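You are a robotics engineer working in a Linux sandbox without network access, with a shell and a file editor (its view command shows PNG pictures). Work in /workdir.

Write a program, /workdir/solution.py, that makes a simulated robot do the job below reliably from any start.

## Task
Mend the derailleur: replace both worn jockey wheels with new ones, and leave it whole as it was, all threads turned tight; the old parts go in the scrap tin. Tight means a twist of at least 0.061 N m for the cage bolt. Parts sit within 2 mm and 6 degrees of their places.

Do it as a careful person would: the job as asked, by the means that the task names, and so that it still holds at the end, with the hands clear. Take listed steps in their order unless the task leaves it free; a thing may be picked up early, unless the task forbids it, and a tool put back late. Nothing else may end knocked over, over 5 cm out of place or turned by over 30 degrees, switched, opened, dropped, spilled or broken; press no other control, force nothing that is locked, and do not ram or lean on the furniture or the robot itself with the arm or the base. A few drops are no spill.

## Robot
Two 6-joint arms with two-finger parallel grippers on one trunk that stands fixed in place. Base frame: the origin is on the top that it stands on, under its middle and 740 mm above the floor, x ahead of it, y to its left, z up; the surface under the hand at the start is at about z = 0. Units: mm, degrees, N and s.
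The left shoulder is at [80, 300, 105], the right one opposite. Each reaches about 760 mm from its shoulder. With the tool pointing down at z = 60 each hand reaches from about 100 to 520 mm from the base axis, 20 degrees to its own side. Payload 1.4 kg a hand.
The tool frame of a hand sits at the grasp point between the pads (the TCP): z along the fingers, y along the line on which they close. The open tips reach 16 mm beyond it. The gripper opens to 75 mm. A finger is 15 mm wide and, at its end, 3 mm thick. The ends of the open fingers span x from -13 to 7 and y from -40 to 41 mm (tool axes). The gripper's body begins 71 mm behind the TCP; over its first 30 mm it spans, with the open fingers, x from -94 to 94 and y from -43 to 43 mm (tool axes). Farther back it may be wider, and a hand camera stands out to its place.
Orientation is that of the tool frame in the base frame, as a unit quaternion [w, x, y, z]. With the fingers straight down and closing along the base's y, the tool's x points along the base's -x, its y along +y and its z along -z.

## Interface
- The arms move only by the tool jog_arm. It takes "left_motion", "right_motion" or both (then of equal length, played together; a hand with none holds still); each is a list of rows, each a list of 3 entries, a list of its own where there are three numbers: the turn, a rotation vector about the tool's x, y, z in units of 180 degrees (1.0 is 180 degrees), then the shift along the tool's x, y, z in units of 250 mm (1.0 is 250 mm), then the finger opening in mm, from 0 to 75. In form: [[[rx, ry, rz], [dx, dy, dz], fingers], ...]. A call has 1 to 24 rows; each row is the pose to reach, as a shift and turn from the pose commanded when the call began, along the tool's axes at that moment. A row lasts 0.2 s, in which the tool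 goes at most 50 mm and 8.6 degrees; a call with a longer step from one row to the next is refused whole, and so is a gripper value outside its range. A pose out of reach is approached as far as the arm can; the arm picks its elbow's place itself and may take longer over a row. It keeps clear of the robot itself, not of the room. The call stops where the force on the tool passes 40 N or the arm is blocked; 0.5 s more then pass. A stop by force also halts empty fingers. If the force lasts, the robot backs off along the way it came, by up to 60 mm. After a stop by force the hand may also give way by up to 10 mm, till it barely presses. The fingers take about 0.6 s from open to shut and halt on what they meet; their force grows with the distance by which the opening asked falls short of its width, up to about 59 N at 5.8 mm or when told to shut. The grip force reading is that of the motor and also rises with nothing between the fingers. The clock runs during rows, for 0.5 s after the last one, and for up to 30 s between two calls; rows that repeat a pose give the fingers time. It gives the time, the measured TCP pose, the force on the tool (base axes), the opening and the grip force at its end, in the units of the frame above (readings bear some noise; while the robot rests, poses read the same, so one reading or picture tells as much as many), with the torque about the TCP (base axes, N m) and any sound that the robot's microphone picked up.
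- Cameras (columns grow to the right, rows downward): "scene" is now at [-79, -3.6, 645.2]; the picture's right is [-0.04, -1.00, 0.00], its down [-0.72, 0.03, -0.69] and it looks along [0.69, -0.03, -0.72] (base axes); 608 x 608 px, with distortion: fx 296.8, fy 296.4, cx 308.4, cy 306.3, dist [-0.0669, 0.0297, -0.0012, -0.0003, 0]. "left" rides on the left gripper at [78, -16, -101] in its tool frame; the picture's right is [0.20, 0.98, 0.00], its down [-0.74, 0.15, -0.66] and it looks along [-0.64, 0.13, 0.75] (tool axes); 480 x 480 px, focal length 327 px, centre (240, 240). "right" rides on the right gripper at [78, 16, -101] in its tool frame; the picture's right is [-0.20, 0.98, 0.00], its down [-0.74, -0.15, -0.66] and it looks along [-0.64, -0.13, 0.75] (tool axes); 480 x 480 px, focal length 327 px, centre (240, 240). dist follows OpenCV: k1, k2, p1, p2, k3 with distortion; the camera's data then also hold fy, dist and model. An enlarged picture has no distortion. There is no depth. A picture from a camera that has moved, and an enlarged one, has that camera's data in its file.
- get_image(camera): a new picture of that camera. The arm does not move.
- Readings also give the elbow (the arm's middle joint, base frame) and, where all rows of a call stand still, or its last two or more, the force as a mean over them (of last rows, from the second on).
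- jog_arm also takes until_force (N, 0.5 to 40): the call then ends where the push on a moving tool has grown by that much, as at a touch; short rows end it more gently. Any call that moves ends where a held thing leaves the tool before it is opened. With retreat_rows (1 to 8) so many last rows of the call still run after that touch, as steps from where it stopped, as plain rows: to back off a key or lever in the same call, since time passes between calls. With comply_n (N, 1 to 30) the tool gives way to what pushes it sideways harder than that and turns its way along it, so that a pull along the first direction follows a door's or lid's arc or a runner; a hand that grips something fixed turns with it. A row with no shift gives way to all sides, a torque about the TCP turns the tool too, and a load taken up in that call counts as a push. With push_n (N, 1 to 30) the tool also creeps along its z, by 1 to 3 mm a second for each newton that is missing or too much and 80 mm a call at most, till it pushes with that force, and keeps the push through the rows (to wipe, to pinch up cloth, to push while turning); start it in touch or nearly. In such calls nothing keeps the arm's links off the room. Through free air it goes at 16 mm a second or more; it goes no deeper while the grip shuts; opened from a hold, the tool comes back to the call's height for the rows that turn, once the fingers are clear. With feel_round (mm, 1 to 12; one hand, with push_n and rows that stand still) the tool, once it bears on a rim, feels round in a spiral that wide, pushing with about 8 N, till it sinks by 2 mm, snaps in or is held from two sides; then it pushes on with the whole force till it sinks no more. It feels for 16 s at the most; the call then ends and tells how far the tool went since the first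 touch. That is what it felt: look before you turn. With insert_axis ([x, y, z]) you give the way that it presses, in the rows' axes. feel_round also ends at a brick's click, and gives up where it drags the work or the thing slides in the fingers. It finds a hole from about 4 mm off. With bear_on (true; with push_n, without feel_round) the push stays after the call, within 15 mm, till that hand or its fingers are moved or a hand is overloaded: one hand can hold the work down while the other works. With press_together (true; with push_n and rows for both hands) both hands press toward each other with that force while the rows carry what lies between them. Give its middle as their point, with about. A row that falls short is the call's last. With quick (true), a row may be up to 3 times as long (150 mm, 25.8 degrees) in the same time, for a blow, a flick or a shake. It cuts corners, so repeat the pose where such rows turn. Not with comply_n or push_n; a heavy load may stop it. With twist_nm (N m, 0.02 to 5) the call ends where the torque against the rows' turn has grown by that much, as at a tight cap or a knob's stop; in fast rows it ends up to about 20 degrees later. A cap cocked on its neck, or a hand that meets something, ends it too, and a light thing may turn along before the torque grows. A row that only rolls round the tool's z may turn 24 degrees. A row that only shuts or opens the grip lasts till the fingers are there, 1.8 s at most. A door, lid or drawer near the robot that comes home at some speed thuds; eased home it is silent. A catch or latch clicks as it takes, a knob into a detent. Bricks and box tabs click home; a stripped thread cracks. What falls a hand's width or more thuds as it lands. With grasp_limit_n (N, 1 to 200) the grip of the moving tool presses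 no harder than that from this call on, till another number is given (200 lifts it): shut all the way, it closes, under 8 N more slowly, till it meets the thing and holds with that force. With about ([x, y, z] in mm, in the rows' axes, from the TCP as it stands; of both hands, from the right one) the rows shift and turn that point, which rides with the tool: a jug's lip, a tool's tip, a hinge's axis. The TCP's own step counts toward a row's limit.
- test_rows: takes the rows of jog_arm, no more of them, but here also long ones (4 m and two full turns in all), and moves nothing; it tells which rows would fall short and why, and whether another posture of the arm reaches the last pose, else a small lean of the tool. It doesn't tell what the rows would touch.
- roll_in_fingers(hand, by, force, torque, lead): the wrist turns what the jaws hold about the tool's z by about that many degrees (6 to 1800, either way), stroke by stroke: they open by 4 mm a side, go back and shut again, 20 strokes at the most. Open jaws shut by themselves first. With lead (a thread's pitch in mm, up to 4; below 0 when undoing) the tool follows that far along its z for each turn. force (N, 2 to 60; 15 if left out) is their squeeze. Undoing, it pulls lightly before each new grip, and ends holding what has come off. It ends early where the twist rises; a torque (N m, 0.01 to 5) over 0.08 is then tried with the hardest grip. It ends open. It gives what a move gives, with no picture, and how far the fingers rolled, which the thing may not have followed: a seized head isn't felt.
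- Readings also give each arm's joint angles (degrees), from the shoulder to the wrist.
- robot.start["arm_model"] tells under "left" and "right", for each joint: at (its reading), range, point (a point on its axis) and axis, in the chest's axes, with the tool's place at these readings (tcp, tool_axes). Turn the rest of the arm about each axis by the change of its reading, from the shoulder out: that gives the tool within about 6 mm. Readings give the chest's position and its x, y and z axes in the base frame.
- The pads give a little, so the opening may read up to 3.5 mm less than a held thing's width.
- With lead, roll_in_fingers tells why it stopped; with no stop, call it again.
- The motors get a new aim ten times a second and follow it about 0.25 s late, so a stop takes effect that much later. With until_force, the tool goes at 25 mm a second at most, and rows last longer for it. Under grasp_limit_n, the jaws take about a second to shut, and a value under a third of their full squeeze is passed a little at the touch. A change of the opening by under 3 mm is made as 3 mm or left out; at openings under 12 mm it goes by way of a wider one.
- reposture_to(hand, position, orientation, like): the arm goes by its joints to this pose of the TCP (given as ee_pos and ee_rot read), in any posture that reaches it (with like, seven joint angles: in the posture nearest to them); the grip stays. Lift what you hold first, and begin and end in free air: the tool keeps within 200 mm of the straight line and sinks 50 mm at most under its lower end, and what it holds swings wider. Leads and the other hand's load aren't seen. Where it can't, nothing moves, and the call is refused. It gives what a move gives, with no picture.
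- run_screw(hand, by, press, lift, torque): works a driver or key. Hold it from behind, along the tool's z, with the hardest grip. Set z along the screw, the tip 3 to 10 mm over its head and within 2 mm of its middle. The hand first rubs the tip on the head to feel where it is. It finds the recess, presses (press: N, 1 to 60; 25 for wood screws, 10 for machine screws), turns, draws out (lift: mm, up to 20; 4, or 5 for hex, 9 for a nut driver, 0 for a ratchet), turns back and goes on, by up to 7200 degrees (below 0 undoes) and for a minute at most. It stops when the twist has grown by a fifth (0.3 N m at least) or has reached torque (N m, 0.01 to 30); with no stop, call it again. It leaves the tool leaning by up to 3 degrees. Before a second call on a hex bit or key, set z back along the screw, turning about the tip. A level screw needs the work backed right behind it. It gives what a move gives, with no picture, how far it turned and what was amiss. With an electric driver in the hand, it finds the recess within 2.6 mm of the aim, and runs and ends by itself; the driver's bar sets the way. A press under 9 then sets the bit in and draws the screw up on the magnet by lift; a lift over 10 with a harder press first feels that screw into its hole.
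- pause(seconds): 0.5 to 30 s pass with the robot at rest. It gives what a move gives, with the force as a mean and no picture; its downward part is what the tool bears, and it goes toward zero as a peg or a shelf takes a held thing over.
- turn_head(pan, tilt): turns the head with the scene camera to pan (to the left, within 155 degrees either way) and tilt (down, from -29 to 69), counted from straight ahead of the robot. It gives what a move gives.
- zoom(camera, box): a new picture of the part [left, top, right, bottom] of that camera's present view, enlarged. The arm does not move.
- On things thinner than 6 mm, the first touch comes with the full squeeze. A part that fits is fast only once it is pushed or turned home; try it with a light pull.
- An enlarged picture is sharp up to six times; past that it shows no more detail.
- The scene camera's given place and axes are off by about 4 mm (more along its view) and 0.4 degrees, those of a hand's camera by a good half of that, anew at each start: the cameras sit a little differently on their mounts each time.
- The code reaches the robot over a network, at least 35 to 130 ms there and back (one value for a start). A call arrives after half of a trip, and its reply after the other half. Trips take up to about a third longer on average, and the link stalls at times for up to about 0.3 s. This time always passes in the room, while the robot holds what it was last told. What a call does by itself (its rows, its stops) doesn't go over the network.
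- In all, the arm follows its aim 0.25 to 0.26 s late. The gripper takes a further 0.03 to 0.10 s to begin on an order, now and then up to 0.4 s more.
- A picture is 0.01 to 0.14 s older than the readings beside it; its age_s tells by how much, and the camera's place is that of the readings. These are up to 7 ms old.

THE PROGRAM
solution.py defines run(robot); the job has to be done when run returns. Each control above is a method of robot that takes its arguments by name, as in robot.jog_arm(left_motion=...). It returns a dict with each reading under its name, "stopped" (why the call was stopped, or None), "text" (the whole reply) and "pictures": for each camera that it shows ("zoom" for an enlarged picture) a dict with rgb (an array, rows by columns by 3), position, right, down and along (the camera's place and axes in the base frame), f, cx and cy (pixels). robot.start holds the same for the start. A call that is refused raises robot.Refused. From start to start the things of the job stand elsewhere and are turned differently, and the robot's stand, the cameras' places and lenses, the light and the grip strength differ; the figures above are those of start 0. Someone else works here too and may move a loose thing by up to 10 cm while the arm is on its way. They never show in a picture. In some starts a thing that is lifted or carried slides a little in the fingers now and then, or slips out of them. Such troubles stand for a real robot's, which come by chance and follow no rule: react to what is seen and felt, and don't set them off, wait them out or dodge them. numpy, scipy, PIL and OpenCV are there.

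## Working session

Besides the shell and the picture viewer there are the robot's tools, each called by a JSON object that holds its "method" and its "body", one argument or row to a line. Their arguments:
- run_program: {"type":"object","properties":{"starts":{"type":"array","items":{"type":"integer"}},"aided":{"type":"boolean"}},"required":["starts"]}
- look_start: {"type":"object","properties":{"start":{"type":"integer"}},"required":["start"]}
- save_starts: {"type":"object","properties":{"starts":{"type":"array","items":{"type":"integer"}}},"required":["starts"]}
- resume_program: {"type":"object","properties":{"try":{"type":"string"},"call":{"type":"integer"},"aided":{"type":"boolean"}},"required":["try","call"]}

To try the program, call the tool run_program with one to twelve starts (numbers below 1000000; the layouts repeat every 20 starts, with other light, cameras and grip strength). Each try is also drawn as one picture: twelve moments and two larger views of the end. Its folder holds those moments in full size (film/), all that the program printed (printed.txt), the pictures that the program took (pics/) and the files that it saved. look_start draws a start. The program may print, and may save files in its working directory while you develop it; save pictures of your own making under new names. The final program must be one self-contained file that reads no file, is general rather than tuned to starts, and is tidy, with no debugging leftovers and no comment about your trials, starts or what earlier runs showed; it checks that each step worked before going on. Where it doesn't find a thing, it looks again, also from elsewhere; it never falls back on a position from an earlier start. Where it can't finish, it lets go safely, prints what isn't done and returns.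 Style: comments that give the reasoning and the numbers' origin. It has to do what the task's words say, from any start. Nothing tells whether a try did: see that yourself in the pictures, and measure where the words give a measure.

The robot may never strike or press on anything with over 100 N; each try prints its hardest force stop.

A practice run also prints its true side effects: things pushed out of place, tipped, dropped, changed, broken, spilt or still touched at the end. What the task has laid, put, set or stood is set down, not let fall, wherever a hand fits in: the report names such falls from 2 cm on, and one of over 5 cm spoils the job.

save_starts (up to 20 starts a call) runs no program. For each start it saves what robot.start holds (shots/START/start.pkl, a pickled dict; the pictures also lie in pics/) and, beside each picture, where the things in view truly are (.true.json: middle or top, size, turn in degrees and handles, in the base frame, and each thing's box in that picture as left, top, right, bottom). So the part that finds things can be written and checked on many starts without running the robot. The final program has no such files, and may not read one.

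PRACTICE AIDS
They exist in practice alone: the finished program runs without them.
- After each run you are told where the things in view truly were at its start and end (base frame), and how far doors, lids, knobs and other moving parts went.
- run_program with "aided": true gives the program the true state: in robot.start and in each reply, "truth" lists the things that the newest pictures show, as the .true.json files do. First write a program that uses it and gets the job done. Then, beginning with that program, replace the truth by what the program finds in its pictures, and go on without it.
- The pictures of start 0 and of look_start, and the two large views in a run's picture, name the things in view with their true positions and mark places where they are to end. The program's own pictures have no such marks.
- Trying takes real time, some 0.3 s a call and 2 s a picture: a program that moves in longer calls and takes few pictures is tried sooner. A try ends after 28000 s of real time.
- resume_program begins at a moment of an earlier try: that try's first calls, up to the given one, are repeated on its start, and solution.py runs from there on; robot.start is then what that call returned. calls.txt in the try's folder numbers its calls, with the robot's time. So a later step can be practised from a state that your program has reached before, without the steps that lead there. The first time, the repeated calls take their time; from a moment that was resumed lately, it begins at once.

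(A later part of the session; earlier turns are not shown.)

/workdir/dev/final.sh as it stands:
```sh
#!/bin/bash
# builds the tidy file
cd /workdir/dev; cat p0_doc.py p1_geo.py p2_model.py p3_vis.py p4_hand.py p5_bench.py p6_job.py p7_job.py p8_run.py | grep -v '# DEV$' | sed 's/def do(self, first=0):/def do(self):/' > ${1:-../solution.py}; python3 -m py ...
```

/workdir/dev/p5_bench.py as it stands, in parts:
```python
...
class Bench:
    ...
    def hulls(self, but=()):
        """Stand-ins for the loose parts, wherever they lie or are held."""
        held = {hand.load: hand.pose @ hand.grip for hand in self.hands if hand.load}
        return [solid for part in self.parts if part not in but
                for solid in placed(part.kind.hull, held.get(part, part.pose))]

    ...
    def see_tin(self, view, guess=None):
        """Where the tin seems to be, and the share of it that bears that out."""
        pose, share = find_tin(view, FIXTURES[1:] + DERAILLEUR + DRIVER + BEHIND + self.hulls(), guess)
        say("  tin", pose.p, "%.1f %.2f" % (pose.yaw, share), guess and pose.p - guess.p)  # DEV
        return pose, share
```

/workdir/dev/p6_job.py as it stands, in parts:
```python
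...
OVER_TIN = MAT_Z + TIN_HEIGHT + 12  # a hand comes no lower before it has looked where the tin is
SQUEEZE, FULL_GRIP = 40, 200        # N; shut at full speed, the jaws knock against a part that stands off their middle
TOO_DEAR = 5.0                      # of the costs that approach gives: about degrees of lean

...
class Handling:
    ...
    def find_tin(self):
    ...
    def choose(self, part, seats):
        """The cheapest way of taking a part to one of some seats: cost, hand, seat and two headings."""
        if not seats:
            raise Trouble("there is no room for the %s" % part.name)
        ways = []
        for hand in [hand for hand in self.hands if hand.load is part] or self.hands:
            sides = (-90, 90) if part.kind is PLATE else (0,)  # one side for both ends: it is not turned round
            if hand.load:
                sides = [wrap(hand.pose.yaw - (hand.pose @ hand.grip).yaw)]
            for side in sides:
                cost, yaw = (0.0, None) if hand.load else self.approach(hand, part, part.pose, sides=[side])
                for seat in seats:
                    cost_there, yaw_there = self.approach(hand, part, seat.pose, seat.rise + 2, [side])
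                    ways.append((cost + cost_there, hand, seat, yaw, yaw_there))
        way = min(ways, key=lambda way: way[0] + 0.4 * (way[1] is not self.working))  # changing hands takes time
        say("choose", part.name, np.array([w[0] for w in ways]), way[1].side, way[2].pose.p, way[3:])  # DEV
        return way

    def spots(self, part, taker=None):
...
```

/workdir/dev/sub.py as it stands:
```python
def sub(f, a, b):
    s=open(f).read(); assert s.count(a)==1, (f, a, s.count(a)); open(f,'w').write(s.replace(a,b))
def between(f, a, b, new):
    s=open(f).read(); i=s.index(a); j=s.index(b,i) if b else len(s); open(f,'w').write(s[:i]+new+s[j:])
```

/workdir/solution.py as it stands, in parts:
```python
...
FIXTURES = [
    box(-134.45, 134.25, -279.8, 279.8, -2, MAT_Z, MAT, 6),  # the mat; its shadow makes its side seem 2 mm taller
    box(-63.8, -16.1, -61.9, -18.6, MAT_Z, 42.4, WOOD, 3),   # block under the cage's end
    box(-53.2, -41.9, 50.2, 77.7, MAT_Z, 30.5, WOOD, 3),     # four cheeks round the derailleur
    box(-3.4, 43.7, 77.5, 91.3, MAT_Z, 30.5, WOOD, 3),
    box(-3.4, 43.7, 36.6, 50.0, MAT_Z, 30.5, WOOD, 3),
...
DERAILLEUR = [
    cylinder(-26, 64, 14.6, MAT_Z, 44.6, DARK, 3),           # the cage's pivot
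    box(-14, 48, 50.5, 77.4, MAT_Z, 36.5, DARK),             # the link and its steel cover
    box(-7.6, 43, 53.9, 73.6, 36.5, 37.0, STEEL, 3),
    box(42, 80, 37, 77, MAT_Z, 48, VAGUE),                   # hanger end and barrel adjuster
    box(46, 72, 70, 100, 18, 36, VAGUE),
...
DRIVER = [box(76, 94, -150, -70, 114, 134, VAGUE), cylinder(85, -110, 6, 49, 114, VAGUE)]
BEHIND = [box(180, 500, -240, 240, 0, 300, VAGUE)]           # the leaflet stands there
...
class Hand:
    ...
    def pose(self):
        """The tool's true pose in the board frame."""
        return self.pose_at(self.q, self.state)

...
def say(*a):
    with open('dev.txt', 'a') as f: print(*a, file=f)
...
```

```bash
cd /workdir/dev; mkdir -p bak8; cp p?_*.py bak8/; python3 - <<'E'
from sub import *
sub('p5_bench.py','''        pose, share = find_tin(view, FIXTURES[1:] + DERAILLEUR + DRIVER + BEHIND + self.hulls(), guess)
        say("  tin", pose.p, "%.1f %.2f" % (pose.yaw, share), guess and pose.p - guess.p)  # DEV
        return pose, share
''','''        return find_tin(view, FIXTURES[1:] + DERAILLEUR + DRIVER + BEHIND + self.hulls(), guess)
''')
sub('p6_job.py','''        way = min(ways, key=lambda way: way[0] + 0.4 * (way[1] is not self.working))  # changing hands takes time
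        say("choose", part.name, np.array([w[0] for w in ways]), way[1].side, way[2].pose.p, way[3:])  # DEV
        return way
''','''        say("choose", part.name, np.array([w[0] for w in ways]))  # DEV
        return min(ways, key=lambda way: way[0] + 0.4 * (way[1] is not self.working))  # changing hands takes time
''')
sub('p6_job.py','''SQUEEZE, FULL_GRIP = 40, 200        # N; shut at full speed, the jaws knock against a part that stands off their middle
''','''SQUEEZE = 40                        # N; under a limit the jaws shut slowly and do not knock a part aside
FULL_GRIP = 200                     # N; this lifts the limit
''')
E
sed -n 5,16p p6_job.py; ./final.sh; grep -n "DEV\|say(\|open(\|pickle\|truth" ../solution.py; awk 'length>120' ../solution.py | wc -l; python3 -m pyflakes ../solution.py 2>&1 | head
```

```text
# ----------------------------------------------------------------------------------------------
def up(z):
    return vec(0, 0, z)


OVER_TIN = MAT_Z + TIN_HEIGHT + 12  # a hand comes no lower before it has looked where the tin is
SQUEEZE = 40                        # N; under a limit the jaws shut slowly and do not knock a part aside
FULL_GRIP = 200                     # N; this lifts the limit
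TOO_DEAR = 5.0                      # of the costs that approach gives: about degrees of lean


@dataclass
0
python3.13: No module named pyflakes
```

{"method": "run_program", "body": {
  "starts": [120,121,122,123,124,125,126,127,128,129],
  "aided": false
}}

```text
start 120: the program ran to its end; ended at 1404 s after 752 calls; force stops 0; side effects: none; picture: runs/039_start120/film.png
truly, at the start (base frame, mm): red jockey wheel middle [265.0, 90.0, 25.0], turned -90.0 degrees; red jockey wheel middle [265.0, 175.0, 25.0], turned -90.0 degrees; silver cage plate middle [295.0, -55.0, 56.0], turned -90.0 degrees; worn jockey wheel middle [295.0, -19.0, 50.0], turned -90.0 degrees; worn jockey wheel middle [295.0, -91.0, 50.0], turned -90.0 degrees; scrap tin top [380.0, -270.0, 13.0], turned -90.0 degrees; scrap tin middle [380.0, -270.0, 22.0], turned -90.0 degrees; yellow hex driver middle [420.0, -165.0, 71.0], turned -90.0 degrees; derailleur job board middle [335.0, -55.0, 25.0], turned -90.0 degrees; long-cage derailleur middle [349.0, -30.0, 32.0], turned -90.0 degrees; derailleur leaflet middle [594.0, -30.0, 133.0], turned -91.0 degrees
truly, at the end (base frame, mm): red jockey wheel middle [294.0, -91.0, 50.0], turned -62.0 degrees; red jockey wheel middle [295.0, -19.0, 50.0], turned -168.0 degrees; silver cage plate middle [294.0, -55.0, 56.0], turned -91.0 degrees; cage bolt middle [295.0, -19.0, 57.0], turned -56.0 degrees; cage bolt middle [294.0, -91.0, 57.0], turned -67.0 degrees; worn jockey wheel middle [406.0, -268.0, 17.0], turned -145.0 degrees; worn jockey wheel middle [354.0, -269.0, 17.0], turned -131.0 degrees; scrap tin top [380.0, -270.0, 13.0], turned -90.0 degrees; scrap tin middle [380.0, -270.0, 22.0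], turned -90.0 degrees; yellow hex driver middle [420.0, -165.0, 71.0], turned -90.0 degrees; derailleur job board middle [335.0, -55.0, 25.0], turned -90.0 degrees
The left cage bolt stands up to 0.152 N m.
The right cage bolt stands up to 0.168 N m.
Both jockey wheels are replaced and both bolts are tight.

start 121: the program ran to its end; ended at 1287 s after 696 calls; force stops 0; side effects: none; picture: runs/039_start121/film.png
truly, at the start (base frame, mm): red jockey wheel middle [265.0, 140.0, 25.0], turned -90.0 degrees; red jockey wheel middle [265.0, 225.0, 25.0], turned -90.0 degrees; silver cage plate middle [295.0, -5.0, 56.0], turned -90.0 degrees; worn jockey wheel middle [295.0, 31.0, 50.0], turned -90.0 degrees; worn jockey wheel middle [295.0, -41.0, 50.0], turned -90.0 degrees; scrap tin top [380.0, -220.0, 13.0], turned -90.0 degrees; scrap tin middle [380.0, -220.0, 22.0], turned -90.0 degrees; yellow hex driver middle [420.0, -115.0, 71.0], turned -90.0 degrees; long-cage derailleur middle [349.0, 20.0, 32.0], turned -90.0 degrees; derailleur job board middle [335.0, -5.0, 25.0], turned -90.0 degrees; derailleur leaflet middle [594.0, -29.0, 133.0], turned -87.0 degrees
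truly, at the end (base frame, mm): red jockey wheel middle [294.0, -40.0, 50.0], turned 172.0 degrees; red jockey wheel middle [295.0, 32.0, 50.0], turned -180.0 degrees; silver cage plate middle [295.0, -4.0, 56.0], turned -91.0 degrees; cage bolt middle [295.0, 32.0, 57.0], turned -35.0 degrees; cage bolt middle [294.0, -40.0, 57.0], turned -16.0 degrees; worn jockey wheel middle [405.0, -219.0, 17.0], turned -140.0 degrees; worn jockey wheel middle [354.0, -220.0, 17.0], turned -136.0 degrees; scrap tin top [380.0, -220.0, 13.0], turned -90.0 degrees; scrap tin middle [380.0, -220.0, 22.0], turned -90.0 degrees; yellow hex driver middle [420.0, -115.0, 71.0], turned -90.0 degrees
The left cage bolt stands up to 0.152 N m.
The right cage bolt stands up to 0.125 N m.
Both jockey wheels are replaced and both bolts are tight.

start 122: the program ran to its end; ended at 1347 s after 734 calls; force stops 0; side effects: none; picture: runs/039_start122/film.png
truly, at the start (base frame, mm): red jockey wheel middle [265.0, 140.0, 25.0], turned -90.0 degrees; red jockey wheel middle [265.0, 225.0, 25.0], turned -90.0 degrees; silver cage plate middle [295.0, -5.0, 56.0], turned -90.0 degrees; worn jockey wheel middle [295.0, 31.0, 50.0], turned -90.0 degrees; worn jockey wheel middle [295.0, -41.0, 50.0], turned -90.0 degrees; scrap tin top [380.0, -220.0, 13.0], turned -90.0 degrees; scrap tin middle [380.0, -220.0, 22.0], turned -90.0 degrees; yellow hex driver middle [420.0, -115.0, 71.0], turned -90.0 degrees; long-cage derailleur middle [349.0, 20.0, 32.0], turned -90.0 degrees; derailleur job board middle [335.0, -5.0, 25.0], turned -90.0 degrees; derailleur leaflet middle [602.0, -10.0, 133.0], turned -93.0 degrees
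truly, at the end (base frame, mm): red jockey wheel middle [294.0, -41.0, 50.0], turned 165.0 degrees; red jockey wheel middle [295.0, 31.0, 50.0], turned 174.0 degrees; silver cage plate middle [294.0, -5.0, 56.0], turned -90.0 degrees; cage bolt middle [294.0, 31.0, 57.0], turned -25.0 degrees; cage bolt middle [294.0, -41.0, 57.0], turned -34.0 degrees; worn jockey wheel middle [406.0, -219.0, 17.0], turned -146.0 degrees; worn jockey wheel middle [354.0, -219.0, 17.0], turned -132.0 degrees; scrap tin top [380.0, -220.0, 13.0], turned -90.0 degrees; scrap tin middle [380.0, -220.0, 22.0], turned -90.0 degrees; yellow hex driver middle [420.0, -115.0, 71.0], turned -90.0 degrees; long-cage derailleur middle [348.0, 19.0, 32.0], turned -90.0 degrees
The left cage bolt stands up to 0.098 N m.
The right cage bolt stands up to 0.175 N m.
Both jockey wheels are replaced and both bolts are tight.

start 123: the program ran to its end; ended at 1431 s after 831 calls; force stops 0; side effects: none; picture: runs/039_start123/film.png
truly, at the start (base frame, mm): red jockey wheel middle [265.0, 140.0, 25.0], turned -90.0 degrees; red jockey wheel middle [265.0, 225.0, 25.0], turned -90.0 degrees; silver cage plate middle [295.0, -5.0, 56.0], turned -90.0 degrees; worn jockey wheel middle [295.0, 31.0, 50.0], turned -90.0 degrees; worn jockey wheel middle [295.0, -41.0, 50.0], turned -90.0 degrees; scrap tin top [380.0, -220.0, 13.0], turned -90.0 degrees; scrap tin middle [380.0, -220.0, 22.0], turned -90.0 degrees; yellow hex driver middle [420.0, -115.0, 71.0], turned -90.0 degrees; long-cage derailleur middle [349.0, 20.0, 32.0], turned -90.0 degrees; derailleur job board middle [335.0, -5.0, 25.0], turned -90.0 degrees; derailleur leaflet middle [605.0, -23.0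, 133.0], turned -90.0 degrees
truly, at the end (base frame, mm): red jockey wheel middle [294.0, -40.0, 50.0], turned 172.0 degrees; red jockey wheel middle [296.0, 32.0, 50.0], turned 179.0 degrees; silver cage plate middle [295.0, -4.0, 56.0], turned -91.0 degrees; cage bolt middle [295.0, 32.0, 57.0], turned -35.0 degrees; cage bolt middle [294.0, -40.0, 57.0], turned -15.0 degrees; worn jockey wheel middle [405.0, -219.0, 17.0], turned -142.0 degrees; worn jockey wheel middle [355.0, -221.0, 17.0], turned -134.0 degrees; scrap tin top [380.0, -220.0, 13.0], turned -90.0 degrees; scrap tin middle [380.0, -220.0, 22.0], turned -90.0 degrees; yellow hex driver middle [420.0, -115.0, 71.0], turned -90.0 degrees; long-cage derailleur middle [349.0, 20.0, 32.0], turned -91.0 degrees
The left cage bolt stands up to 0.140 N m.
The right cage bolt stands up to 0.130 N m.
Both jockey wheels are replaced and both bolts are tight.

start 124: the program ran to its end; ended at 1371 s after 780 calls; force stops 0; side effects: none; picture: runs/039_start124/film.png
truly, at the start (base frame, mm): red jockey wheel middle [265.0, 140.0, 25.0], turned -90.0 degrees; red jockey wheel middle [265.0, 225.0, 25.0], turned -90.0 degrees; silver cage plate middle [295.0, -5.0, 56.0], turned -90.0 degrees; worn jockey wheel middle [295.0, 31.0, 50.0], turned -90.0 degrees; worn jockey wheel middle [295.0, -41.0, 50.0], turned -90.0 degrees; scrap tin top [380.0, -220.0, 13.0], turned -90.0 degrees; scrap tin middle [380.0, -220.0, 22.0], turned -90.0 degrees; yellow hex driver middle [420.0, -115.0, 71.0], turned -90.0 degrees; long-cage derailleur middle [349.0, 20.0, 32.0], turned -90.0 degrees; derailleur job board middle [335.0, -5.0, 25.0], turned -90.0 degrees; derailleur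 leaflet middle [590.0, 27.0, 133.0], turned -91.0 degrees
truly, at the end (base frame, mm): red jockey wheel middle [294.0, -41.0, 50.0], turned -94.0 degrees; red jockey wheel middle [295.0, 31.0, 50.0], turned 176.0 degrees; silver cage plate middle [295.0, -5.0, 56.0], turned -91.0 degrees; cage bolt middle [295.0, 31.0, 57.0], turned -20.0 degrees; cage bolt middle [294.0, -41.0, 57.0], turned 11.0 degrees; worn jockey wheel middle [407.0, -219.0, 17.0], turned -146.0 degrees; worn jockey wheel middle [354.0, -220.0, 17.0], turned -132.0 degrees; scrap tin top [380.0, -220.0, 13.0], turned -90.0 degrees; scrap tin middle [380.0, -220.0, 22.0], turned -90.0 degrees; yellow hex driver middle [420.0, -115.0, 71.0], turned -90.0 degrees; long-cage derailleur middle [348.0, 19.0, 32.0], turned -91.0 degrees
The left cage bolt stands up to 0.098 N m.
The right cage bolt stands up to 0.142 N m.
Both jockey wheels are replaced and both bolts are tight.

start 125: the program ran to its end; ended at 1326 s after 751 calls; force stops 0; side effects: none; picture: runs/039_start125/film.png
truly, at the start (base frame, mm): red jockey wheel middle [265.0, 140.0, 25.0], turned -90.0 degrees; red jockey wheel middle [265.0, 225.0, 25.0], turned -90.0 degrees; silver cage plate middle [295.0, -5.0, 56.0], turned -90.0 degrees; worn jockey wheel middle [295.0, 31.0, 50.0], turned -90.0 degrees; worn jockey wheel middle [295.0, -41.0, 50.0], turned -90.0 degrees; scrap tin top [380.0, -220.0, 13.0], turned -90.0 degrees; scrap tin middle [380.0, -220.0, 22.0], turned -90.0 degrees; yellow hex driver middle [420.0, -115.0, 71.0], turned -90.0 degrees; long-cage derailleur middle [349.0, 20.0, 32.0], turned -90.0 degrees; derailleur job board middle [335.0, -5.0, 25.0], turned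 -90.0 degrees; derailleur leaflet middle [591.0, 19.0, 133.0], turned -92.0 degrees
truly, at the end (base frame, mm): red jockey wheel middle [296.0, -41.0, 50.0], turned 167.0 degrees; red jockey wheel middle [296.0, 31.0, 50.0], turned 177.0 degrees; silver cage plate middle [295.0, -5.0, 56.0], turned -90.0 degrees; cage bolt middle [296.0, 31.0, 57.0], turned -32.0 degrees; cage bolt middle [295.0, -41.0, 57.0], turned -10.0 degrees; worn jockey wheel middle [407.0, -219.0, 17.0], turned -146.0 degrees; worn jockey wheel middle [353.0, -220.0, 17.0], turned -138.0 degrees; scrap tin top [380.0, -220.0, 13.0], turned -90.0 degrees; scrap tin middle [380.0, -220.0, 22.0], turned -90.0 degrees; yellow hex driver middle [420.0, -115.0, 71.0], turned -90.0 degrees
The left cage bolt stands up to 0.143 N m.
The right cage bolt stands up to 0.110 N m.
Both jockey wheels are replaced and both bolts are tight.

start 126: the program ran to its end; ended at 1354 s after 733 calls; force stops 0; side effects: none; picture: runs/039_start126/film.png
truly, at the start (base frame, mm): red jockey wheel middle [265.0, 190.0, 25.0], turned -90.0 degrees; red jockey wheel middle [265.0, 275.0, 25.0], turned -90.0 degrees; silver cage plate middle [295.0, 45.0, 56.0], turned -90.0 degrees; worn jockey wheel middle [295.0, 81.0, 50.0], turned -90.0 degrees; worn jockey wheel middle [295.0, 9.0, 50.0], turned -90.0 degrees; scrap tin top [380.0, -170.0, 13.0], turned -90.0 degrees; scrap tin middle [380.0, -170.0, 22.0], turned -90.0 degrees; long-cage derailleur middle [349.0, 70.0, 32.0], turned -90.0 degrees; yellow hex driver middle [420.0, -65.0, 71.0], turned -90.0 degrees; derailleur job board middle [335.0, 45.0, 25.0], turned -90.0 degrees; derailleur leaflet middle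 [585.0, 45.0, 133.0], turned -90.0 degrees
truly, at the end (base frame, mm): red jockey wheel middle [294.0, 10.0, 50.0], turned -105.0 degrees; red jockey wheel middle [295.0, 82.0, 50.0], turned 176.0 degrees; silver cage plate middle [295.0, 46.0, 56.0], turned -91.0 degrees; cage bolt middle [295.0, 82.0, 57.0], turned -21.0 degrees; cage bolt middle [294.0, 10.0, 57.0], turned -40.0 degrees; worn jockey wheel middle [403.0, -168.0, 17.0], turned 126.0 degrees; worn jockey wheel middle [351.0, -169.0, 17.0], turned -135.0 degrees; scrap tin top [380.0, -170.0, 13.0], turned -90.0 degrees; scrap tin middle [380.0, -170.0, 22.0], turned -90.0 degrees; long-cage derailleur middle [349.0, 70.0, 32.0], turned -91.0 degrees
The left cage bolt stands up to 0.145 N m.
The right cage bolt stands up to 0.128 N m.
Both jockey wheels are replaced and both bolts are tight.

start 127: the program ran to its end; ended at 1409 s after 785 calls; force stops 0; side effects: none; picture: runs/039_start127/film.png
truly, at the start (base frame, mm): red jockey wheel middle [265.0, 190.0, 25.0], turned -90.0 degrees; red jockey wheel middle [265.0, 275.0, 25.0], turned -90.0 degrees; silver cage plate middle [295.0, 45.0, 56.0], turned -90.0 degrees; worn jockey wheel middle [295.0, 81.0, 50.0], turned -90.0 degrees; worn jockey wheel middle [295.0, 9.0, 50.0], turned -90.0 degrees; scrap tin top [380.0, -170.0, 13.0], turned -90.0 degrees; scrap tin middle [380.0, -170.0, 22.0], turned -90.0 degrees; long-cage derailleur middle [349.0, 70.0, 32.0], turned -90.0 degrees; yellow hex driver middle [420.0, -65.0, 71.0], turned -90.0 degrees; derailleur job board middle [335.0, 45.0, 25.0], turned -90.0 degrees; derailleur leaflet middle [591.0, 48.0, 133.0], turned -89.0 degrees
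truly, at the end (base frame, mm): red jockey wheel middle [294.0, 10.0, 50.0], turned -107.0 degrees; red jockey wheel middle [295.0, 82.0, 50.0], turned 165.0 degrees; silver cage plate middle [295.0, 46.0, 56.0], turned -91.0 degrees; cage bolt middle [295.0, 82.0, 57.0], turned -49.0 degrees; cage bolt middle [294.0, 10.0, 57.0], turned -109.0 degrees; worn jockey wheel middle [405.0, -169.0, 17.0], turned 167.0 degrees; worn jockey wheel middle [354.0, -169.0, 17.0], turned -138.0 degrees; scrap tin top [380.0, -170.0, 13.0], turned -90.0 degrees; scrap tin middle [380.0, -170.0, 22.0], turned -90.0 degrees; long-cage derailleur middle [349.0, 70.0, 32.0], turned -91.0 degrees; derailleur job board middle [335.0, 45.0, 25.0], turned -90.0 degrees
The left cage bolt stands up to 0.143 N m.
The right cage bolt stands up to 0.128 N m.
Both jockey wheels are replaced and both bolts are tight.

start 128: the program ran to its end; ended at 1280 s after 705 calls; force stops 0; side effects: none; picture: runs/039_start128/film.png
truly, at the start (base frame, mm): red jockey wheel middle [265.0, 140.0, 25.0], turned -90.0 degrees; red jockey wheel middle [265.0, 225.0, 25.0], turned -90.0 degrees; silver cage plate middle [295.0, -5.0, 56.0], turned -90.0 degrees; worn jockey wheel middle [295.0, 31.0, 50.0], turned -90.0 degrees; worn jockey wheel middle [295.0, -41.0, 50.0], turned -90.0 degrees; scrap tin top [380.0, -220.0, 13.0], turned -90.0 degrees; scrap tin middle [380.0, -220.0, 22.0], turned -90.0 degrees; yellow hex driver middle [420.0, -115.0, 71.0], turned -90.0 degrees; long-cage derailleur middle [349.0, 20.0, 32.0], turned -90.0 degrees; derailleur job board middle [335.0, -5.0, 25.0], turned -90.0 degrees; derailleur leaflet middle [603.0, -42.0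, 133.0], turned -90.0 degrees
truly, at the end (base frame, mm): red jockey wheel middle [294.0, -41.0, 50.0], turned 172.0 degrees; red jockey wheel middle [295.0, 31.0, 50.0], turned -176.0 degrees; silver cage plate middle [294.0, -5.0, 56.0], turned -91.0 degrees; cage bolt middle [295.0, 31.0, 57.0], turned -7.0 degrees; cage bolt middle [294.0, -41.0, 57.0], turned -13.0 degrees; worn jockey wheel middle [406.0, -218.0, 17.0], turned -142.0 degrees; worn jockey wheel middle [354.0, -219.0, 17.0], turned -132.0 degrees; scrap tin top [380.0, -221.0, 13.0], turned -90.0 degrees; scrap tin middle [380.0, -221.0, 22.0], turned -90.0 degrees; yellow hex driver middle [419.0, -116.0, 71.0], turned -90.0 degrees
The left cage bolt stands up to 0.152 N m.
The right cage bolt stands up to 0.165 N m.
Both jockey wheels are replaced and both bolts are tight.

start 129: the program ran to its end; ended at 1502 s after 861 calls; force stops 0; side effects: none; picture: runs/039_start129/film.png
truly, at the start (base frame, mm): red jockey wheel middle [265.0, 190.0, 25.0], turned -90.0 degrees; red jockey wheel middle [265.0, 275.0, 25.0], turned -90.0 degrees; silver cage plate middle [295.0, 45.0, 56.0], turned -90.0 degrees; worn jockey wheel middle [295.0, 81.0, 50.0], turned -90.0 degrees; worn jockey wheel middle [295.0, 9.0, 50.0], turned -90.0 degrees; scrap tin top [380.0, -170.0, 13.0], turned -90.0 degrees; scrap tin middle [380.0, -170.0, 22.0], turned -90.0 degrees; long-cage derailleur middle [349.0, 70.0, 32.0], turned -90.0 degrees; yellow hex driver middle [420.0, -65.0, 71.0], turned -90.0 degrees; derailleur job board middle [335.0, 45.0, 25.0], turned -90.0 degrees; derailleur leaflet middle [603.0, 80.0, 133.0], turned -93.0 degrees
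truly, at the end (base frame, mm): red jockey wheel middle [294.0, 10.0, 50.0], turned -107.0 degrees; red jockey wheel middle [295.0, 82.0, 50.0], turned 168.0 degrees; silver cage plate middle [295.0, 46.0, 56.0], turned -91.0 degrees; cage bolt middle [295.0, 82.0, 57.0], turned -46.0 degrees; cage bolt middle [294.0, 10.0, 57.0], turned -3.0 degrees; worn jockey wheel middle [405.0, -168.0, 17.0], turned 118.0 degrees; worn jockey wheel middle [352.0, -169.0, 17.0], turned -137.0 degrees; scrap tin top [380.0, -170.0, 13.0], turned -90.0 degrees; scrap tin middle [380.0, -170.0, 22.0], turned -90.0 degrees; long-cage derailleur middle [349.0, 70.0, 32.0], turned -91.0 degrees
The left cage bolt stands up to 0.092 N m.
The right cage bolt stands up to 0.155 N m.
Both jockey wheels are replaced and both bolts are tight.
```

View /workdir/runs/039_start120/film.png

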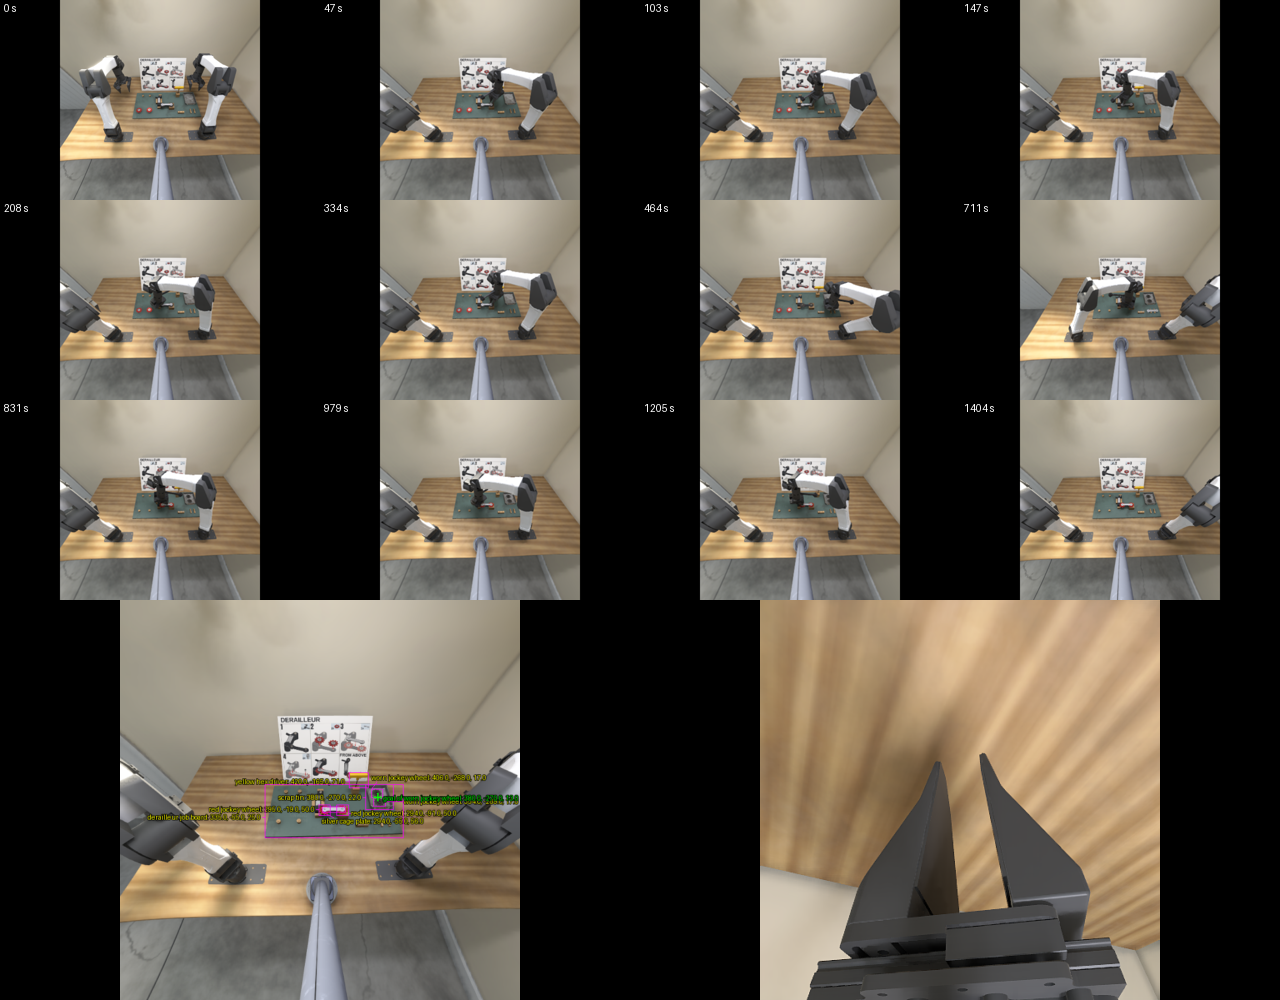

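```bash
cd /workdir/runs/039_start129; ls; ls film; cat printed.txt; ls pics | wc -l; df -h /workdir | tail -1; head -30 calls.txt
```

```text
calls.txt
film
film.png
pics
printed.txt
solution.py
00_0s.png
01_44s.png
02_99s.png
03_154s.png
04_247s.png
05_348s.png
06_540s.png
07_741s.png
08_912s.png
09_1066s.png
10_1321s.png
11_1502s.png
The left cage bolt stands up to 0.092 N m.
The right cage bolt stands up to 0.155 N m.
Both jockey wheels are replaced and both bolts are tight.
404
/dev/vda        252G  6.4G   75G   8% /
1 0.2 s zoom
2 4.9 s jog_arm
3 9.1 s jog_arm
4 9.2 s zoom
5 15.2 s jog_arm
6 15.3 s get_image
7 18.9 s jog_arm
8 19.0 s get_image
9 24.5 s jog_arm
10 26.7 s jog_arm
11 32.1 s jog_arm
12 33.5 s jog_arm
13 33.5 s get_image
14 37.9 s jog_arm
15 38.0 s get_image
16 44.1 s jog_arm
17 45.3 s jog_arm
18 46.7 s jog_arm
19 46.8 s get_image
20 46.9 s zoom
21 49.1 s jog_arm
22 52.5 s jog_arm
23 56.1 s jog_arm
24 56.2 s get_image
25 56.3 s zoom
26 57.8 s jog_arm
27 59.1 s jog_arm
28 62.5 s jog_arm
29 66.3 s jog_arm
30 67.7 s jog_arm
```

{"method": "run_program", "body": {
  "starts": [130,131,132,133,134,135,136,137,138,139],
  "aided": false
}}

```text
start 130: the program ran to its end; ended at 1236 s after 676 calls; force stops 0; side effects: none; picture: runs/040_start130/film.png
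truly, at the start (base frame, mm): red jockey wheel middle [265.0, 140.0, 25.0], turned -90.0 degrees; red jockey wheel middle [265.0, 225.0, 25.0], turned -90.0 degrees; silver cage plate middle [295.0, -5.0, 56.0], turned -90.0 degrees; worn jockey wheel middle [295.0, 31.0, 50.0], turned -90.0 degrees; worn jockey wheel middle [295.0, -41.0, 50.0], turned -90.0 degrees; scrap tin top [380.0, -220.0, 13.0], turned -90.0 degrees; scrap tin middle [380.0, -220.0, 22.0], turned -90.0 degrees; yellow hex driver middle [420.0, -115.0, 71.0], turned -90.0 degrees; long-cage derailleur middle [349.0, 20.0, 32.0], turned -90.0 degrees; derailleur job board middle [335.0, -5.0, 25.0], turned -90.0 degrees; derailleur leaflet middle [613.0, -35.0, 133.0], turned -89.0 degrees
truly, at the end (base frame, mm): red jockey wheel middle [294.0, -40.0, 50.0], turned -98.0 degrees; red jockey wheel middle [295.0, 32.0, 50.0], turned 173.0 degrees; silver cage plate middle [294.0, -4.0, 56.0], turned -91.0 degrees; cage bolt middle [295.0, 31.0, 57.0], turned -19.0 degrees; cage bolt middle [294.0, -41.0, 57.0], turned -47.0 degrees; worn jockey wheel middle [406.0, -218.0, 17.0], turned -139.0 degrees; worn jockey wheel middle [353.0, -220.0, 17.0], turned -132.0 degrees; scrap tin top [380.0, -220.0, 13.0], turned -90.0 degrees; scrap tin middle [380.0, -220.0, 22.0], turned -90.0 degrees; yellow hex driver middle [420.0, -115.0, 71.0], turned -90.0 degrees
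The left cage bolt stands up to 0.085 N m.
The right cage bolt stands up to 0.133 N m.
Both jockey wheels are replaced and both bolts are tight.

start 131: the program ran to its end; ended at 1337 s after 732 calls; force stops 0; side effects: none; picture: runs/040_start131/film.png
truly, at the start (base frame, mm): red jockey wheel middle [265.0, 140.0, 25.0], turned -90.0 degrees; red jockey wheel middle [265.0, 225.0, 25.0], turned -90.0 degrees; silver cage plate middle [295.0, -5.0, 56.0], turned -90.0 degrees; worn jockey wheel middle [295.0, 31.0, 50.0], turned -90.0 degrees; worn jockey wheel middle [295.0, -41.0, 50.0], turned -90.0 degrees; scrap tin top [380.0, -220.0, 13.0], turned -90.0 degrees; scrap tin middle [380.0, -220.0, 22.0], turned -90.0 degrees; yellow hex driver middle [420.0, -115.0, 71.0], turned -90.0 degrees; long-cage derailleur middle [349.0, 20.0, 32.0], turned -90.0 degrees; derailleur job board middle [335.0, -5.0, 25.0], turned -90.0 degrees; derailleur leaflet middle [599.0, 2.0, 133.0], turned -93.0 degrees
truly, at the end (base frame, mm): red jockey wheel middle [294.0, -40.0, 50.0], turned 172.0 degrees; red jockey wheel middle [296.0, 32.0, 50.0], turned 179.0 degrees; silver cage plate middle [295.0, -4.0, 56.0], turned -91.0 degrees; cage bolt middle [295.0, 32.0, 57.0], turned -43.0 degrees; cage bolt middle [294.0, -40.0, 57.0], turned -39.0 degrees; worn jockey wheel middle [405.0, -219.0, 17.0], turned -141.0 degrees; worn jockey wheel middle [354.0, -220.0, 17.0], turned -133.0 degrees; scrap tin top [380.0, -220.0, 13.0], turned -90.0 degrees; scrap tin middle [380.0, -220.0, 22.0], turned -90.0 degrees; yellow hex driver middle [420.0, -115.0, 71.0], turned -90.0 degrees; long-cage derailleur middle [349.0, 20.0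, 32.0], turned -91.0 degrees
The left cage bolt stands up to 0.175 N m.
The right cage bolt stands up to 0.143 N m.
Both jockey wheels are replaced and both bolts are tight.

start 132: the program ran to its end; ended at 1250 s after 665 calls; force stops 0; side effects: none; picture: runs/040_start132/film.png
truly, at the start (base frame, mm): red jockey wheel middle [265.0, 40.0, 25.0], turned -90.0 degrees; red jockey wheel middle [265.0, 125.0, 25.0], turned -90.0 degrees; silver cage plate middle [295.0, -105.0, 56.0], turned -90.0 degrees; worn jockey wheel middle [295.0, -69.0, 50.0], turned -90.0 degrees; worn jockey wheel middle [295.0, -141.0, 50.0], turned -90.0 degrees; scrap tin top [380.0, -320.0, 13.0], turned -90.0 degrees; scrap tin middle [380.0, -320.0, 22.0], turned -90.0 degrees; yellow hex driver middle [420.0, -215.0, 71.0], turned -90.0 degrees; derailleur job board middle [335.0, -105.0, 25.0], turned -90.0 degrees; long-cage derailleur middle [349.0, -80.0, 32.0], turned -90.0 degrees; derailleur leaflet middle [591.0, -75.0, 133.0], turned -88.0 degrees
truly, at the end (base frame, mm): red jockey wheel middle [294.0, -140.0, 50.0], turned -105.0 degrees; red jockey wheel middle [295.0, -68.0, 50.0], turned -15.0 degrees; silver cage plate middle [295.0, -104.0, 56.0], turned -91.0 degrees; cage bolt middle [295.0, -68.0, 57.0], turned 15.0 degrees; cage bolt middle [294.0, -140.0, 57.0], turned -24.0 degrees; worn jockey wheel middle [407.0, -319.0, 17.0], turned -147.0 degrees; worn jockey wheel middle [354.0, -319.0, 17.0], turned -138.0 degrees; scrap tin top [380.0, -320.0, 13.0], turned -90.0 degrees; scrap tin middle [380.0, -320.0, 22.0], turned -90.0 degrees; yellow hex driver middle [420.0, -215.0, 71.0], turned -90.0 degrees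; derailleur job board middle [335.0, -105.0, 25.0], turned -90.0 degrees
The left cage bolt stands up to 0.138 N m.
The right cage bolt stands up to 0.147 N m.
Both jockey wheels are replaced and both bolts are tight.

start 133: the program ran to its end; ended at 1326 s after 731 calls; force stops 0; side effects: none; picture: runs/040_start133/film.png
truly, at the start (base frame, mm): red jockey wheel middle [215.0, 90.0, 25.0], turned -90.0 degrees; red jockey wheel middle [215.0, 175.0, 25.0], turned -90.0 degrees; silver cage plate middle [245.0, -55.0, 56.0], turned -90.0 degrees; worn jockey wheel middle [245.0, -19.0, 50.0], turned -90.0 degrees; worn jockey wheel middle [245.0, -91.0, 50.0], turned -90.0 degrees; scrap tin top [280.0, -182.0, 13.0], turned -177.0 degrees; yellow hex driver middle [370.0, -165.0, 71.0], turned -90.0 degrees; scrap tin middle [280.0, -182.0, 22.0], turned -177.0 degrees; derailleur job board middle [285.0, -55.0, 25.0], turned -90.0 degrees; derailleur leaflet middle [532.0, -24.0, 133.0], turned -90.0 degrees; long-cage derailleur middle [299.0, -30.0, 32.0], turned -90.0 degrees
truly, at the end (base frame, mm): red jockey wheel middle [244.0, -91.0, 50.0], turned -117.0 degrees; red jockey wheel middle [246.0, -18.0, 50.0], turned -163.0 degrees; silver cage plate middle [244.0, -54.0, 56.0], turned -91.0 degrees; cage bolt middle [245.0, -18.0, 57.0], turned -5.0 degrees; cage bolt middle [244.0, -90.0, 57.0], turned -52.0 degrees; worn jockey wheel middle [282.0, -207.0, 17.0], turned -53.0 degrees; worn jockey wheel middle [279.0, -157.0, 17.0], turned -39.0 degrees; scrap tin top [280.0, -182.0, 13.0], turned -177.0 degrees; scrap tin middle [280.0, -182.0, 22.0], turned -177.0 degrees; yellow hex driver middle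 [370.0, -165.0, 71.0], turned -90.0 degrees; derailleur job board middle [285.0, -55.0, 25.0], turned -90.0 degrees
The left cage bolt stands up to 0.135 N m.
The right cage bolt stands up to 0.170 N m.
Both jockey wheels are replaced and both bolts are tight.

start 134: the program ran to its end; ended at 1290 s after 680 calls; force stops 0; side effects: none; picture: runs/040_start134/film.png
truly, at the start (base frame, mm): red jockey wheel middle [215.0, 90.0, 25.0], turned -90.0 degrees; red jockey wheel middle [215.0, 175.0, 25.0], turned -90.0 degrees; silver cage plate middle [245.0, -55.0, 56.0], turned -90.0 degrees; worn jockey wheel middle [245.0, -19.0, 50.0], turned -90.0 degrees; worn jockey wheel middle [245.0, -91.0, 50.0], turned -90.0 degrees; scrap tin top [260.0, -189.0, 13.0], turned -95.0 degrees; yellow hex driver middle [370.0, -165.0, 71.0], turned -90.0 degrees; scrap tin middle [260.0, -189.0, 22.0], turned -95.0 degrees; derailleur job board middle [285.0, -55.0, 25.0], turned -90.0 degrees; derailleur leaflet middle [552.0, -31.0, 133.0], turned -91.0 degrees; long-cage derailleur middle [298.0, -30.0, 32.0], turned -90.0 degrees
truly, at the end (base frame, mm): red jockey wheel middle [244.0, -90.0, 50.0], turned -114.0 degrees; red jockey wheel middle [246.0, -18.0, 50.0], turned -166.0 degrees; silver cage plate middle [244.0, -54.0, 56.0], turned -91.0 degrees; cage bolt middle [244.0, -90.0, 57.0], turned -31.0 degrees; worn jockey wheel middle [292.0, -192.0, 17.0], turned -29.0 degrees; worn jockey wheel middle [239.0, -187.0, 17.0], turned -136.0 degrees; scrap tin top [264.0, -190.0, 13.0], turned -95.0 degrees; scrap tin middle [264.0, -190.0, 22.0], turned -95.0 degrees; yellow hex driver middle [370.0, -165.0, 71.0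], turned -90.0 degrees; derailleur job board middle [285.0, -55.0, 25.0], turned -90.0 degrees
The left cage bolt stands up to 0.103 N m.
The right cage bolt stands up to 0.162 N m.
Both jockey wheels are replaced and both bolts are tight.

start 135: the program ran to its end; ended at 1257 s after 683 calls; force stops 0; side effects: none; picture: runs/040_start135/film.png
truly, at the start (base frame, mm): red jockey wheel middle [265.0, 90.0, 25.0], turned -90.0 degrees; red jockey wheel middle [265.0, 175.0, 25.0], turned -90.0 degrees; silver cage plate middle [295.0, -55.0, 56.0], turned -90.0 degrees; worn jockey wheel middle [295.0, -19.0, 50.0], turned -90.0 degrees; worn jockey wheel middle [295.0, -91.0, 50.0], turned -90.0 degrees; scrap tin top [380.0, -270.0, 13.0], turned -90.0 degrees; scrap tin middle [380.0, -270.0, 22.0], turned -90.0 degrees; yellow hex driver middle [420.0, -165.0, 71.0], turned -90.0 degrees; derailleur job board middle [335.0, -55.0, 25.0], turned -90.0 degrees; derailleur leaflet middle [597.0, -58.0, 133.0], turned -93.0 degrees; long-cage derailleur middle [349.0, -30.0, 32.0], turned -90.0 degrees
truly, at the end (base frame, mm): red jockey wheel middle [294.0, -90.0, 50.0], turned -161.0 degrees; red jockey wheel middle [295.0, -18.0, 50.0], turned -168.0 degrees; silver cage plate middle [295.0, -54.0, 56.0], turned -91.0 degrees; cage bolt middle [295.0, -18.0, 57.0], turned -31.0 degrees; cage bolt middle [294.0, -90.0, 57.0], turned -18.0 degrees; worn jockey wheel middle [406.0, -268.0, 17.0], turned -145.0 degrees; worn jockey wheel middle [353.0, -270.0, 17.0], turned -130.0 degrees; scrap tin top [380.0, -270.0, 13.0], turned -90.0 degrees; scrap tin middle [380.0, -270.0, 22.0], turned -90.0 degrees; yellow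 hex driver middle [420.0, -165.0, 71.0], turned -90.0 degrees; derailleur job board middle [335.0, -55.0, 25.0], turned -90.0 degrees
The left cage bolt stands up to 0.113 N m.
The right cage bolt stands up to 0.125 N m.
Both jockey wheels are replaced and both bolts are tight.

start 136: the program ran to its end; ended at 1433 s after 765 calls; force stops 0; side effects: none; picture: runs/040_start136/film.png
truly, at the start (base frame, mm): red jockey wheel middle [265.0, 190.0, 25.0], turned -90.0 degrees; red jockey wheel middle [265.0, 275.0, 25.0], turned -90.0 degrees; silver cage plate middle [295.0, 45.0, 56.0], turned -90.0 degrees; worn jockey wheel middle [295.0, 81.0, 50.0], turned -90.0 degrees; worn jockey wheel middle [295.0, 9.0, 50.0], turned -90.0 degrees; scrap tin top [380.0, -170.0, 13.0], turned -90.0 degrees; scrap tin middle [380.0, -170.0, 22.0], turned -90.0 degrees; long-cage derailleur middle [349.0, 70.0, 32.0], turned -90.0 degrees; yellow hex driver middle [420.0, -65.0, 71.0], turned -90.0 degrees; derailleur job board middle [335.0, 45.0, 25.0], turned -90.0 degrees; derailleur leaflet middle [586.0, 52.0, 133.0], turned -91.0 degrees
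truly, at the end (base frame, mm): red jockey wheel middle [294.0, 10.0, 50.0], turned -107.0 degrees; red jockey wheel middle [295.0, 82.0, 50.0], turned 170.0 degrees; silver cage plate middle [295.0, 46.0, 56.0], turned -91.0 degrees; cage bolt middle [295.0, 82.0, 57.0], turned -5.0 degrees; cage bolt middle [294.0, 10.0, 57.0], turned -92.0 degrees; worn jockey wheel middle [408.0, -170.0, 17.0], turned -75.0 degrees; worn jockey wheel middle [355.0, -170.0, 17.0], turned -138.0 degrees; scrap tin top [380.0, -170.0, 13.0], turned -90.0 degrees; scrap tin middle [380.0, -170.0, 22.0], turned -90.0 degrees; long-cage derailleur middle [349.0, 70.0, 32.0], turned -91.0 degrees
The left cage bolt stands up to 0.085 N m.
The right cage bolt stands up to 0.135 N m.
Both jockey wheels are replaced and both bolts are tight.

start 137: the program ran to its end; ended at 1405 s after 788 calls; force stops 0; side effects: none; picture: runs/040_start137/film.png
truly, at the start (base frame, mm): red jockey wheel middle [265.0, 190.0, 25.0], turned -90.0 degrees; red jockey wheel middle [265.0, 275.0, 25.0], turned -90.0 degrees; silver cage plate middle [295.0, 45.0, 56.0], turned -90.0 degrees; worn jockey wheel middle [295.0, 81.0, 50.0], turned -90.0 degrees; worn jockey wheel middle [295.0, 9.0, 50.0], turned -90.0 degrees; scrap tin top [380.0, -170.0, 13.0], turned -90.0 degrees; scrap tin middle [380.0, -170.0, 22.0], turned -90.0 degrees; long-cage derailleur middle [349.0, 70.0, 32.0], turned -90.0 degrees; yellow hex driver middle [420.0, -65.0, 71.0], turned -90.0 degrees; derailleur job board middle [335.0, 45.0, 25.0], turned -90.0 degrees; derailleur leaflet middle [598.0, 56.0, 133.0], turned -89.0 degrees
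truly, at the end (base frame, mm): red jockey wheel middle [294.0, 10.0, 50.0], turned -106.0 degrees; red jockey wheel middle [295.0, 82.0, 50.0], turned 169.0 degrees; silver cage plate middle [295.0, 46.0, 56.0], turned -91.0 degrees; cage bolt middle [295.0, 82.0, 57.0], turned -16.0 degrees; cage bolt middle [294.0, 10.0, 57.0], turned -93.0 degrees; worn jockey wheel middle [404.0, -170.0, 17.0], turned 166.0 degrees; worn jockey wheel middle [354.0, -170.0, 17.0], turned -138.0 degrees; scrap tin top [380.0, -170.0, 13.0], turned -90.0 degrees; scrap tin middle [380.0, -170.0, 22.0], turned -90.0 degrees; long-cage derailleur middle [349.0, 70.0, 32.0], turned -91.0 degrees
The left cage bolt stands up to 0.147 N m.
The right cage bolt stands up to 0.120 N m.
Both jockey wheels are replaced and both bolts are tight.

start 138: the program ran to its end; ended at 1272 s after 706 calls; force stops 0; side effects: none; picture: runs/040_start138/film.png
truly, at the start (base frame, mm): red jockey wheel middle [215.0, 140.0, 25.0], turned -90.0 degrees; red jockey wheel middle [215.0, 225.0, 25.0], turned -90.0 degrees; silver cage plate middle [245.0, -5.0, 56.0], turned -90.0 degrees; worn jockey wheel middle [245.0, 31.0, 50.0], turned -90.0 degrees; worn jockey wheel middle [245.0, -41.0, 50.0], turned -90.0 degrees; scrap tin top [330.0, -220.0, 13.0], turned -90.0 degrees; scrap tin middle [330.0, -220.0, 22.0], turned -90.0 degrees; yellow hex driver middle [370.0, -115.0, 71.0], turned -90.0 degrees; long-cage derailleur middle [299.0, 20.0, 32.0], turned -90.0 degrees; derailleur leaflet middle [551.0, -29.0, 133.0], turned -89.0 degrees; derailleur job board middle [285.0, -5.0, 25.0], turned -90.0 degrees
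truly, at the end (base frame, mm): red jockey wheel middle [245.0, -42.0, 50.0], turned -33.0 degrees; red jockey wheel middle [245.0, 30.0, 50.0], turned -170.0 degrees; silver cage plate middle [245.0, -6.0, 56.0], turned -90.0 degrees; cage bolt middle [245.0, 30.0, 57.0], turned -64.0 degrees; cage bolt middle [245.0, -42.0, 57.0], turned -6.0 degrees; worn jockey wheel middle [355.0, -218.0, 17.0], turned -150.0 degrees; worn jockey wheel middle [305.0, -219.0, 17.0], turned -136.0 degrees; scrap tin top [330.0, -220.0, 13.0], turned -90.0 degrees; scrap tin middle [330.0, -220.0, 22.0], turned -90.0 degrees; yellow hex driver middle [370.0, -115.0, 71.0], turned -90.0 degrees; long-cage derailleur middle [299.0, 19.0, 32.0], turned -90.0 degrees
The left cage bolt stands up to 0.105 N m.
The right cage bolt stands up to 0.120 N m.
Both jockey wheels are replaced and both bolts are tight.

start 139: the program ran to its end; ended at 1188 s after 651 calls; force stops 0; side effects: none; picture: runs/040_start139/film.png
truly, at the start (base frame, mm): red jockey wheel middle [265.0, 140.0, 25.0], turned -90.0 degrees; red jockey wheel middle [265.0, 225.0, 25.0], turned -90.0 degrees; silver cage plate middle [295.0, -5.0, 56.0], turned -90.0 degrees; worn jockey wheel middle [295.0, 31.0, 50.0], turned -90.0 degrees; worn jockey wheel middle [295.0, -41.0, 50.0], turned -90.0 degrees; scrap tin top [380.0, -220.0, 13.0], turned -90.0 degrees; scrap tin middle [380.0, -220.0, 22.0], turned -90.0 degrees; yellow hex driver middle [420.0, -115.0, 71.0], turned -90.0 degrees; long-cage derailleur middle [349.0, 20.0, 32.0], turned -90.0 degrees; derailleur job board middle [335.0, -5.0, 25.0], turned -90.0 degrees; derailleur leaflet middle [606.0, -5.0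, 133.0], turned -91.0 degrees
truly, at the end (base frame, mm): red jockey wheel middle [294.0, -40.0, 50.0], turned -99.0 degrees; red jockey wheel middle [295.0, 32.0, 50.0], turned 177.0 degrees; silver cage plate middle [295.0, -4.0, 56.0], turned -91.0 degrees; cage bolt middle [295.0, 32.0, 57.0], turned -25.0 degrees; cage bolt middle [294.0, -40.0, 57.0], turned -39.0 degrees; worn jockey wheel middle [405.0, -219.0, 17.0], turned -146.0 degrees; worn jockey wheel middle [353.0, -220.0, 17.0], turned -137.0 degrees; scrap tin top [380.0, -220.0, 13.0], turned -90.0 degrees; scrap tin middle [380.0, -220.0, 22.0], turned -90.0 degrees; yellow hex driver middle [420.0, -115.0, 71.0], turned -90.0 degrees; long-cage derailleur middle [348.0, 19.0, 32.0], turned -91.0 degrees
The left cage bolt stands up to 0.080 N m.
The right cage bolt stands up to 0.155 N m.
Both jockey wheels are replaced and both bolts are tight.
```

```bash
cd /workdir/runs/040_start134; ls pics | tail -24; tail -12 calls.txt; ls film
```

```text
646_right.json
646_right.png
647_zoom.json
647_zoom.png
677_right.json
677_right.png
678_zoom.json
678_zoom.png
682_right.json
682_right.png
683_zoom.json
683_zoom.png
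693_right.json
693_right.png
694_zoom.json
694_zoom.png
704_right.json
704_right.png
705_zoom.json
705_zoom.png
711_right.json
711_right.png
712_zoom.json
712_zoom.png
669 1269.7 s jog_arm
670 1271.1 s jog_arm
671 1272.5 s jog_arm
672 1274.0 s jog_arm
673 1275.4 s jog_arm
674 1276.8 s jog_arm
675 1278.2 s jog_arm
676 1279.7 s jog_arm
677 1280.9 s jog_arm
678 1282.9 s jog_arm
679 1284.9 s jog_arm
680 1290.0 s jog_arm
00_0s.png
01_39s.png
02_100s.png
03_145s.png
04_209s.png
05_299s.png
06_465s.png
07_642s.png
08_793s.png
09_930s.png
10_1151s.png
11_1290s.png
```

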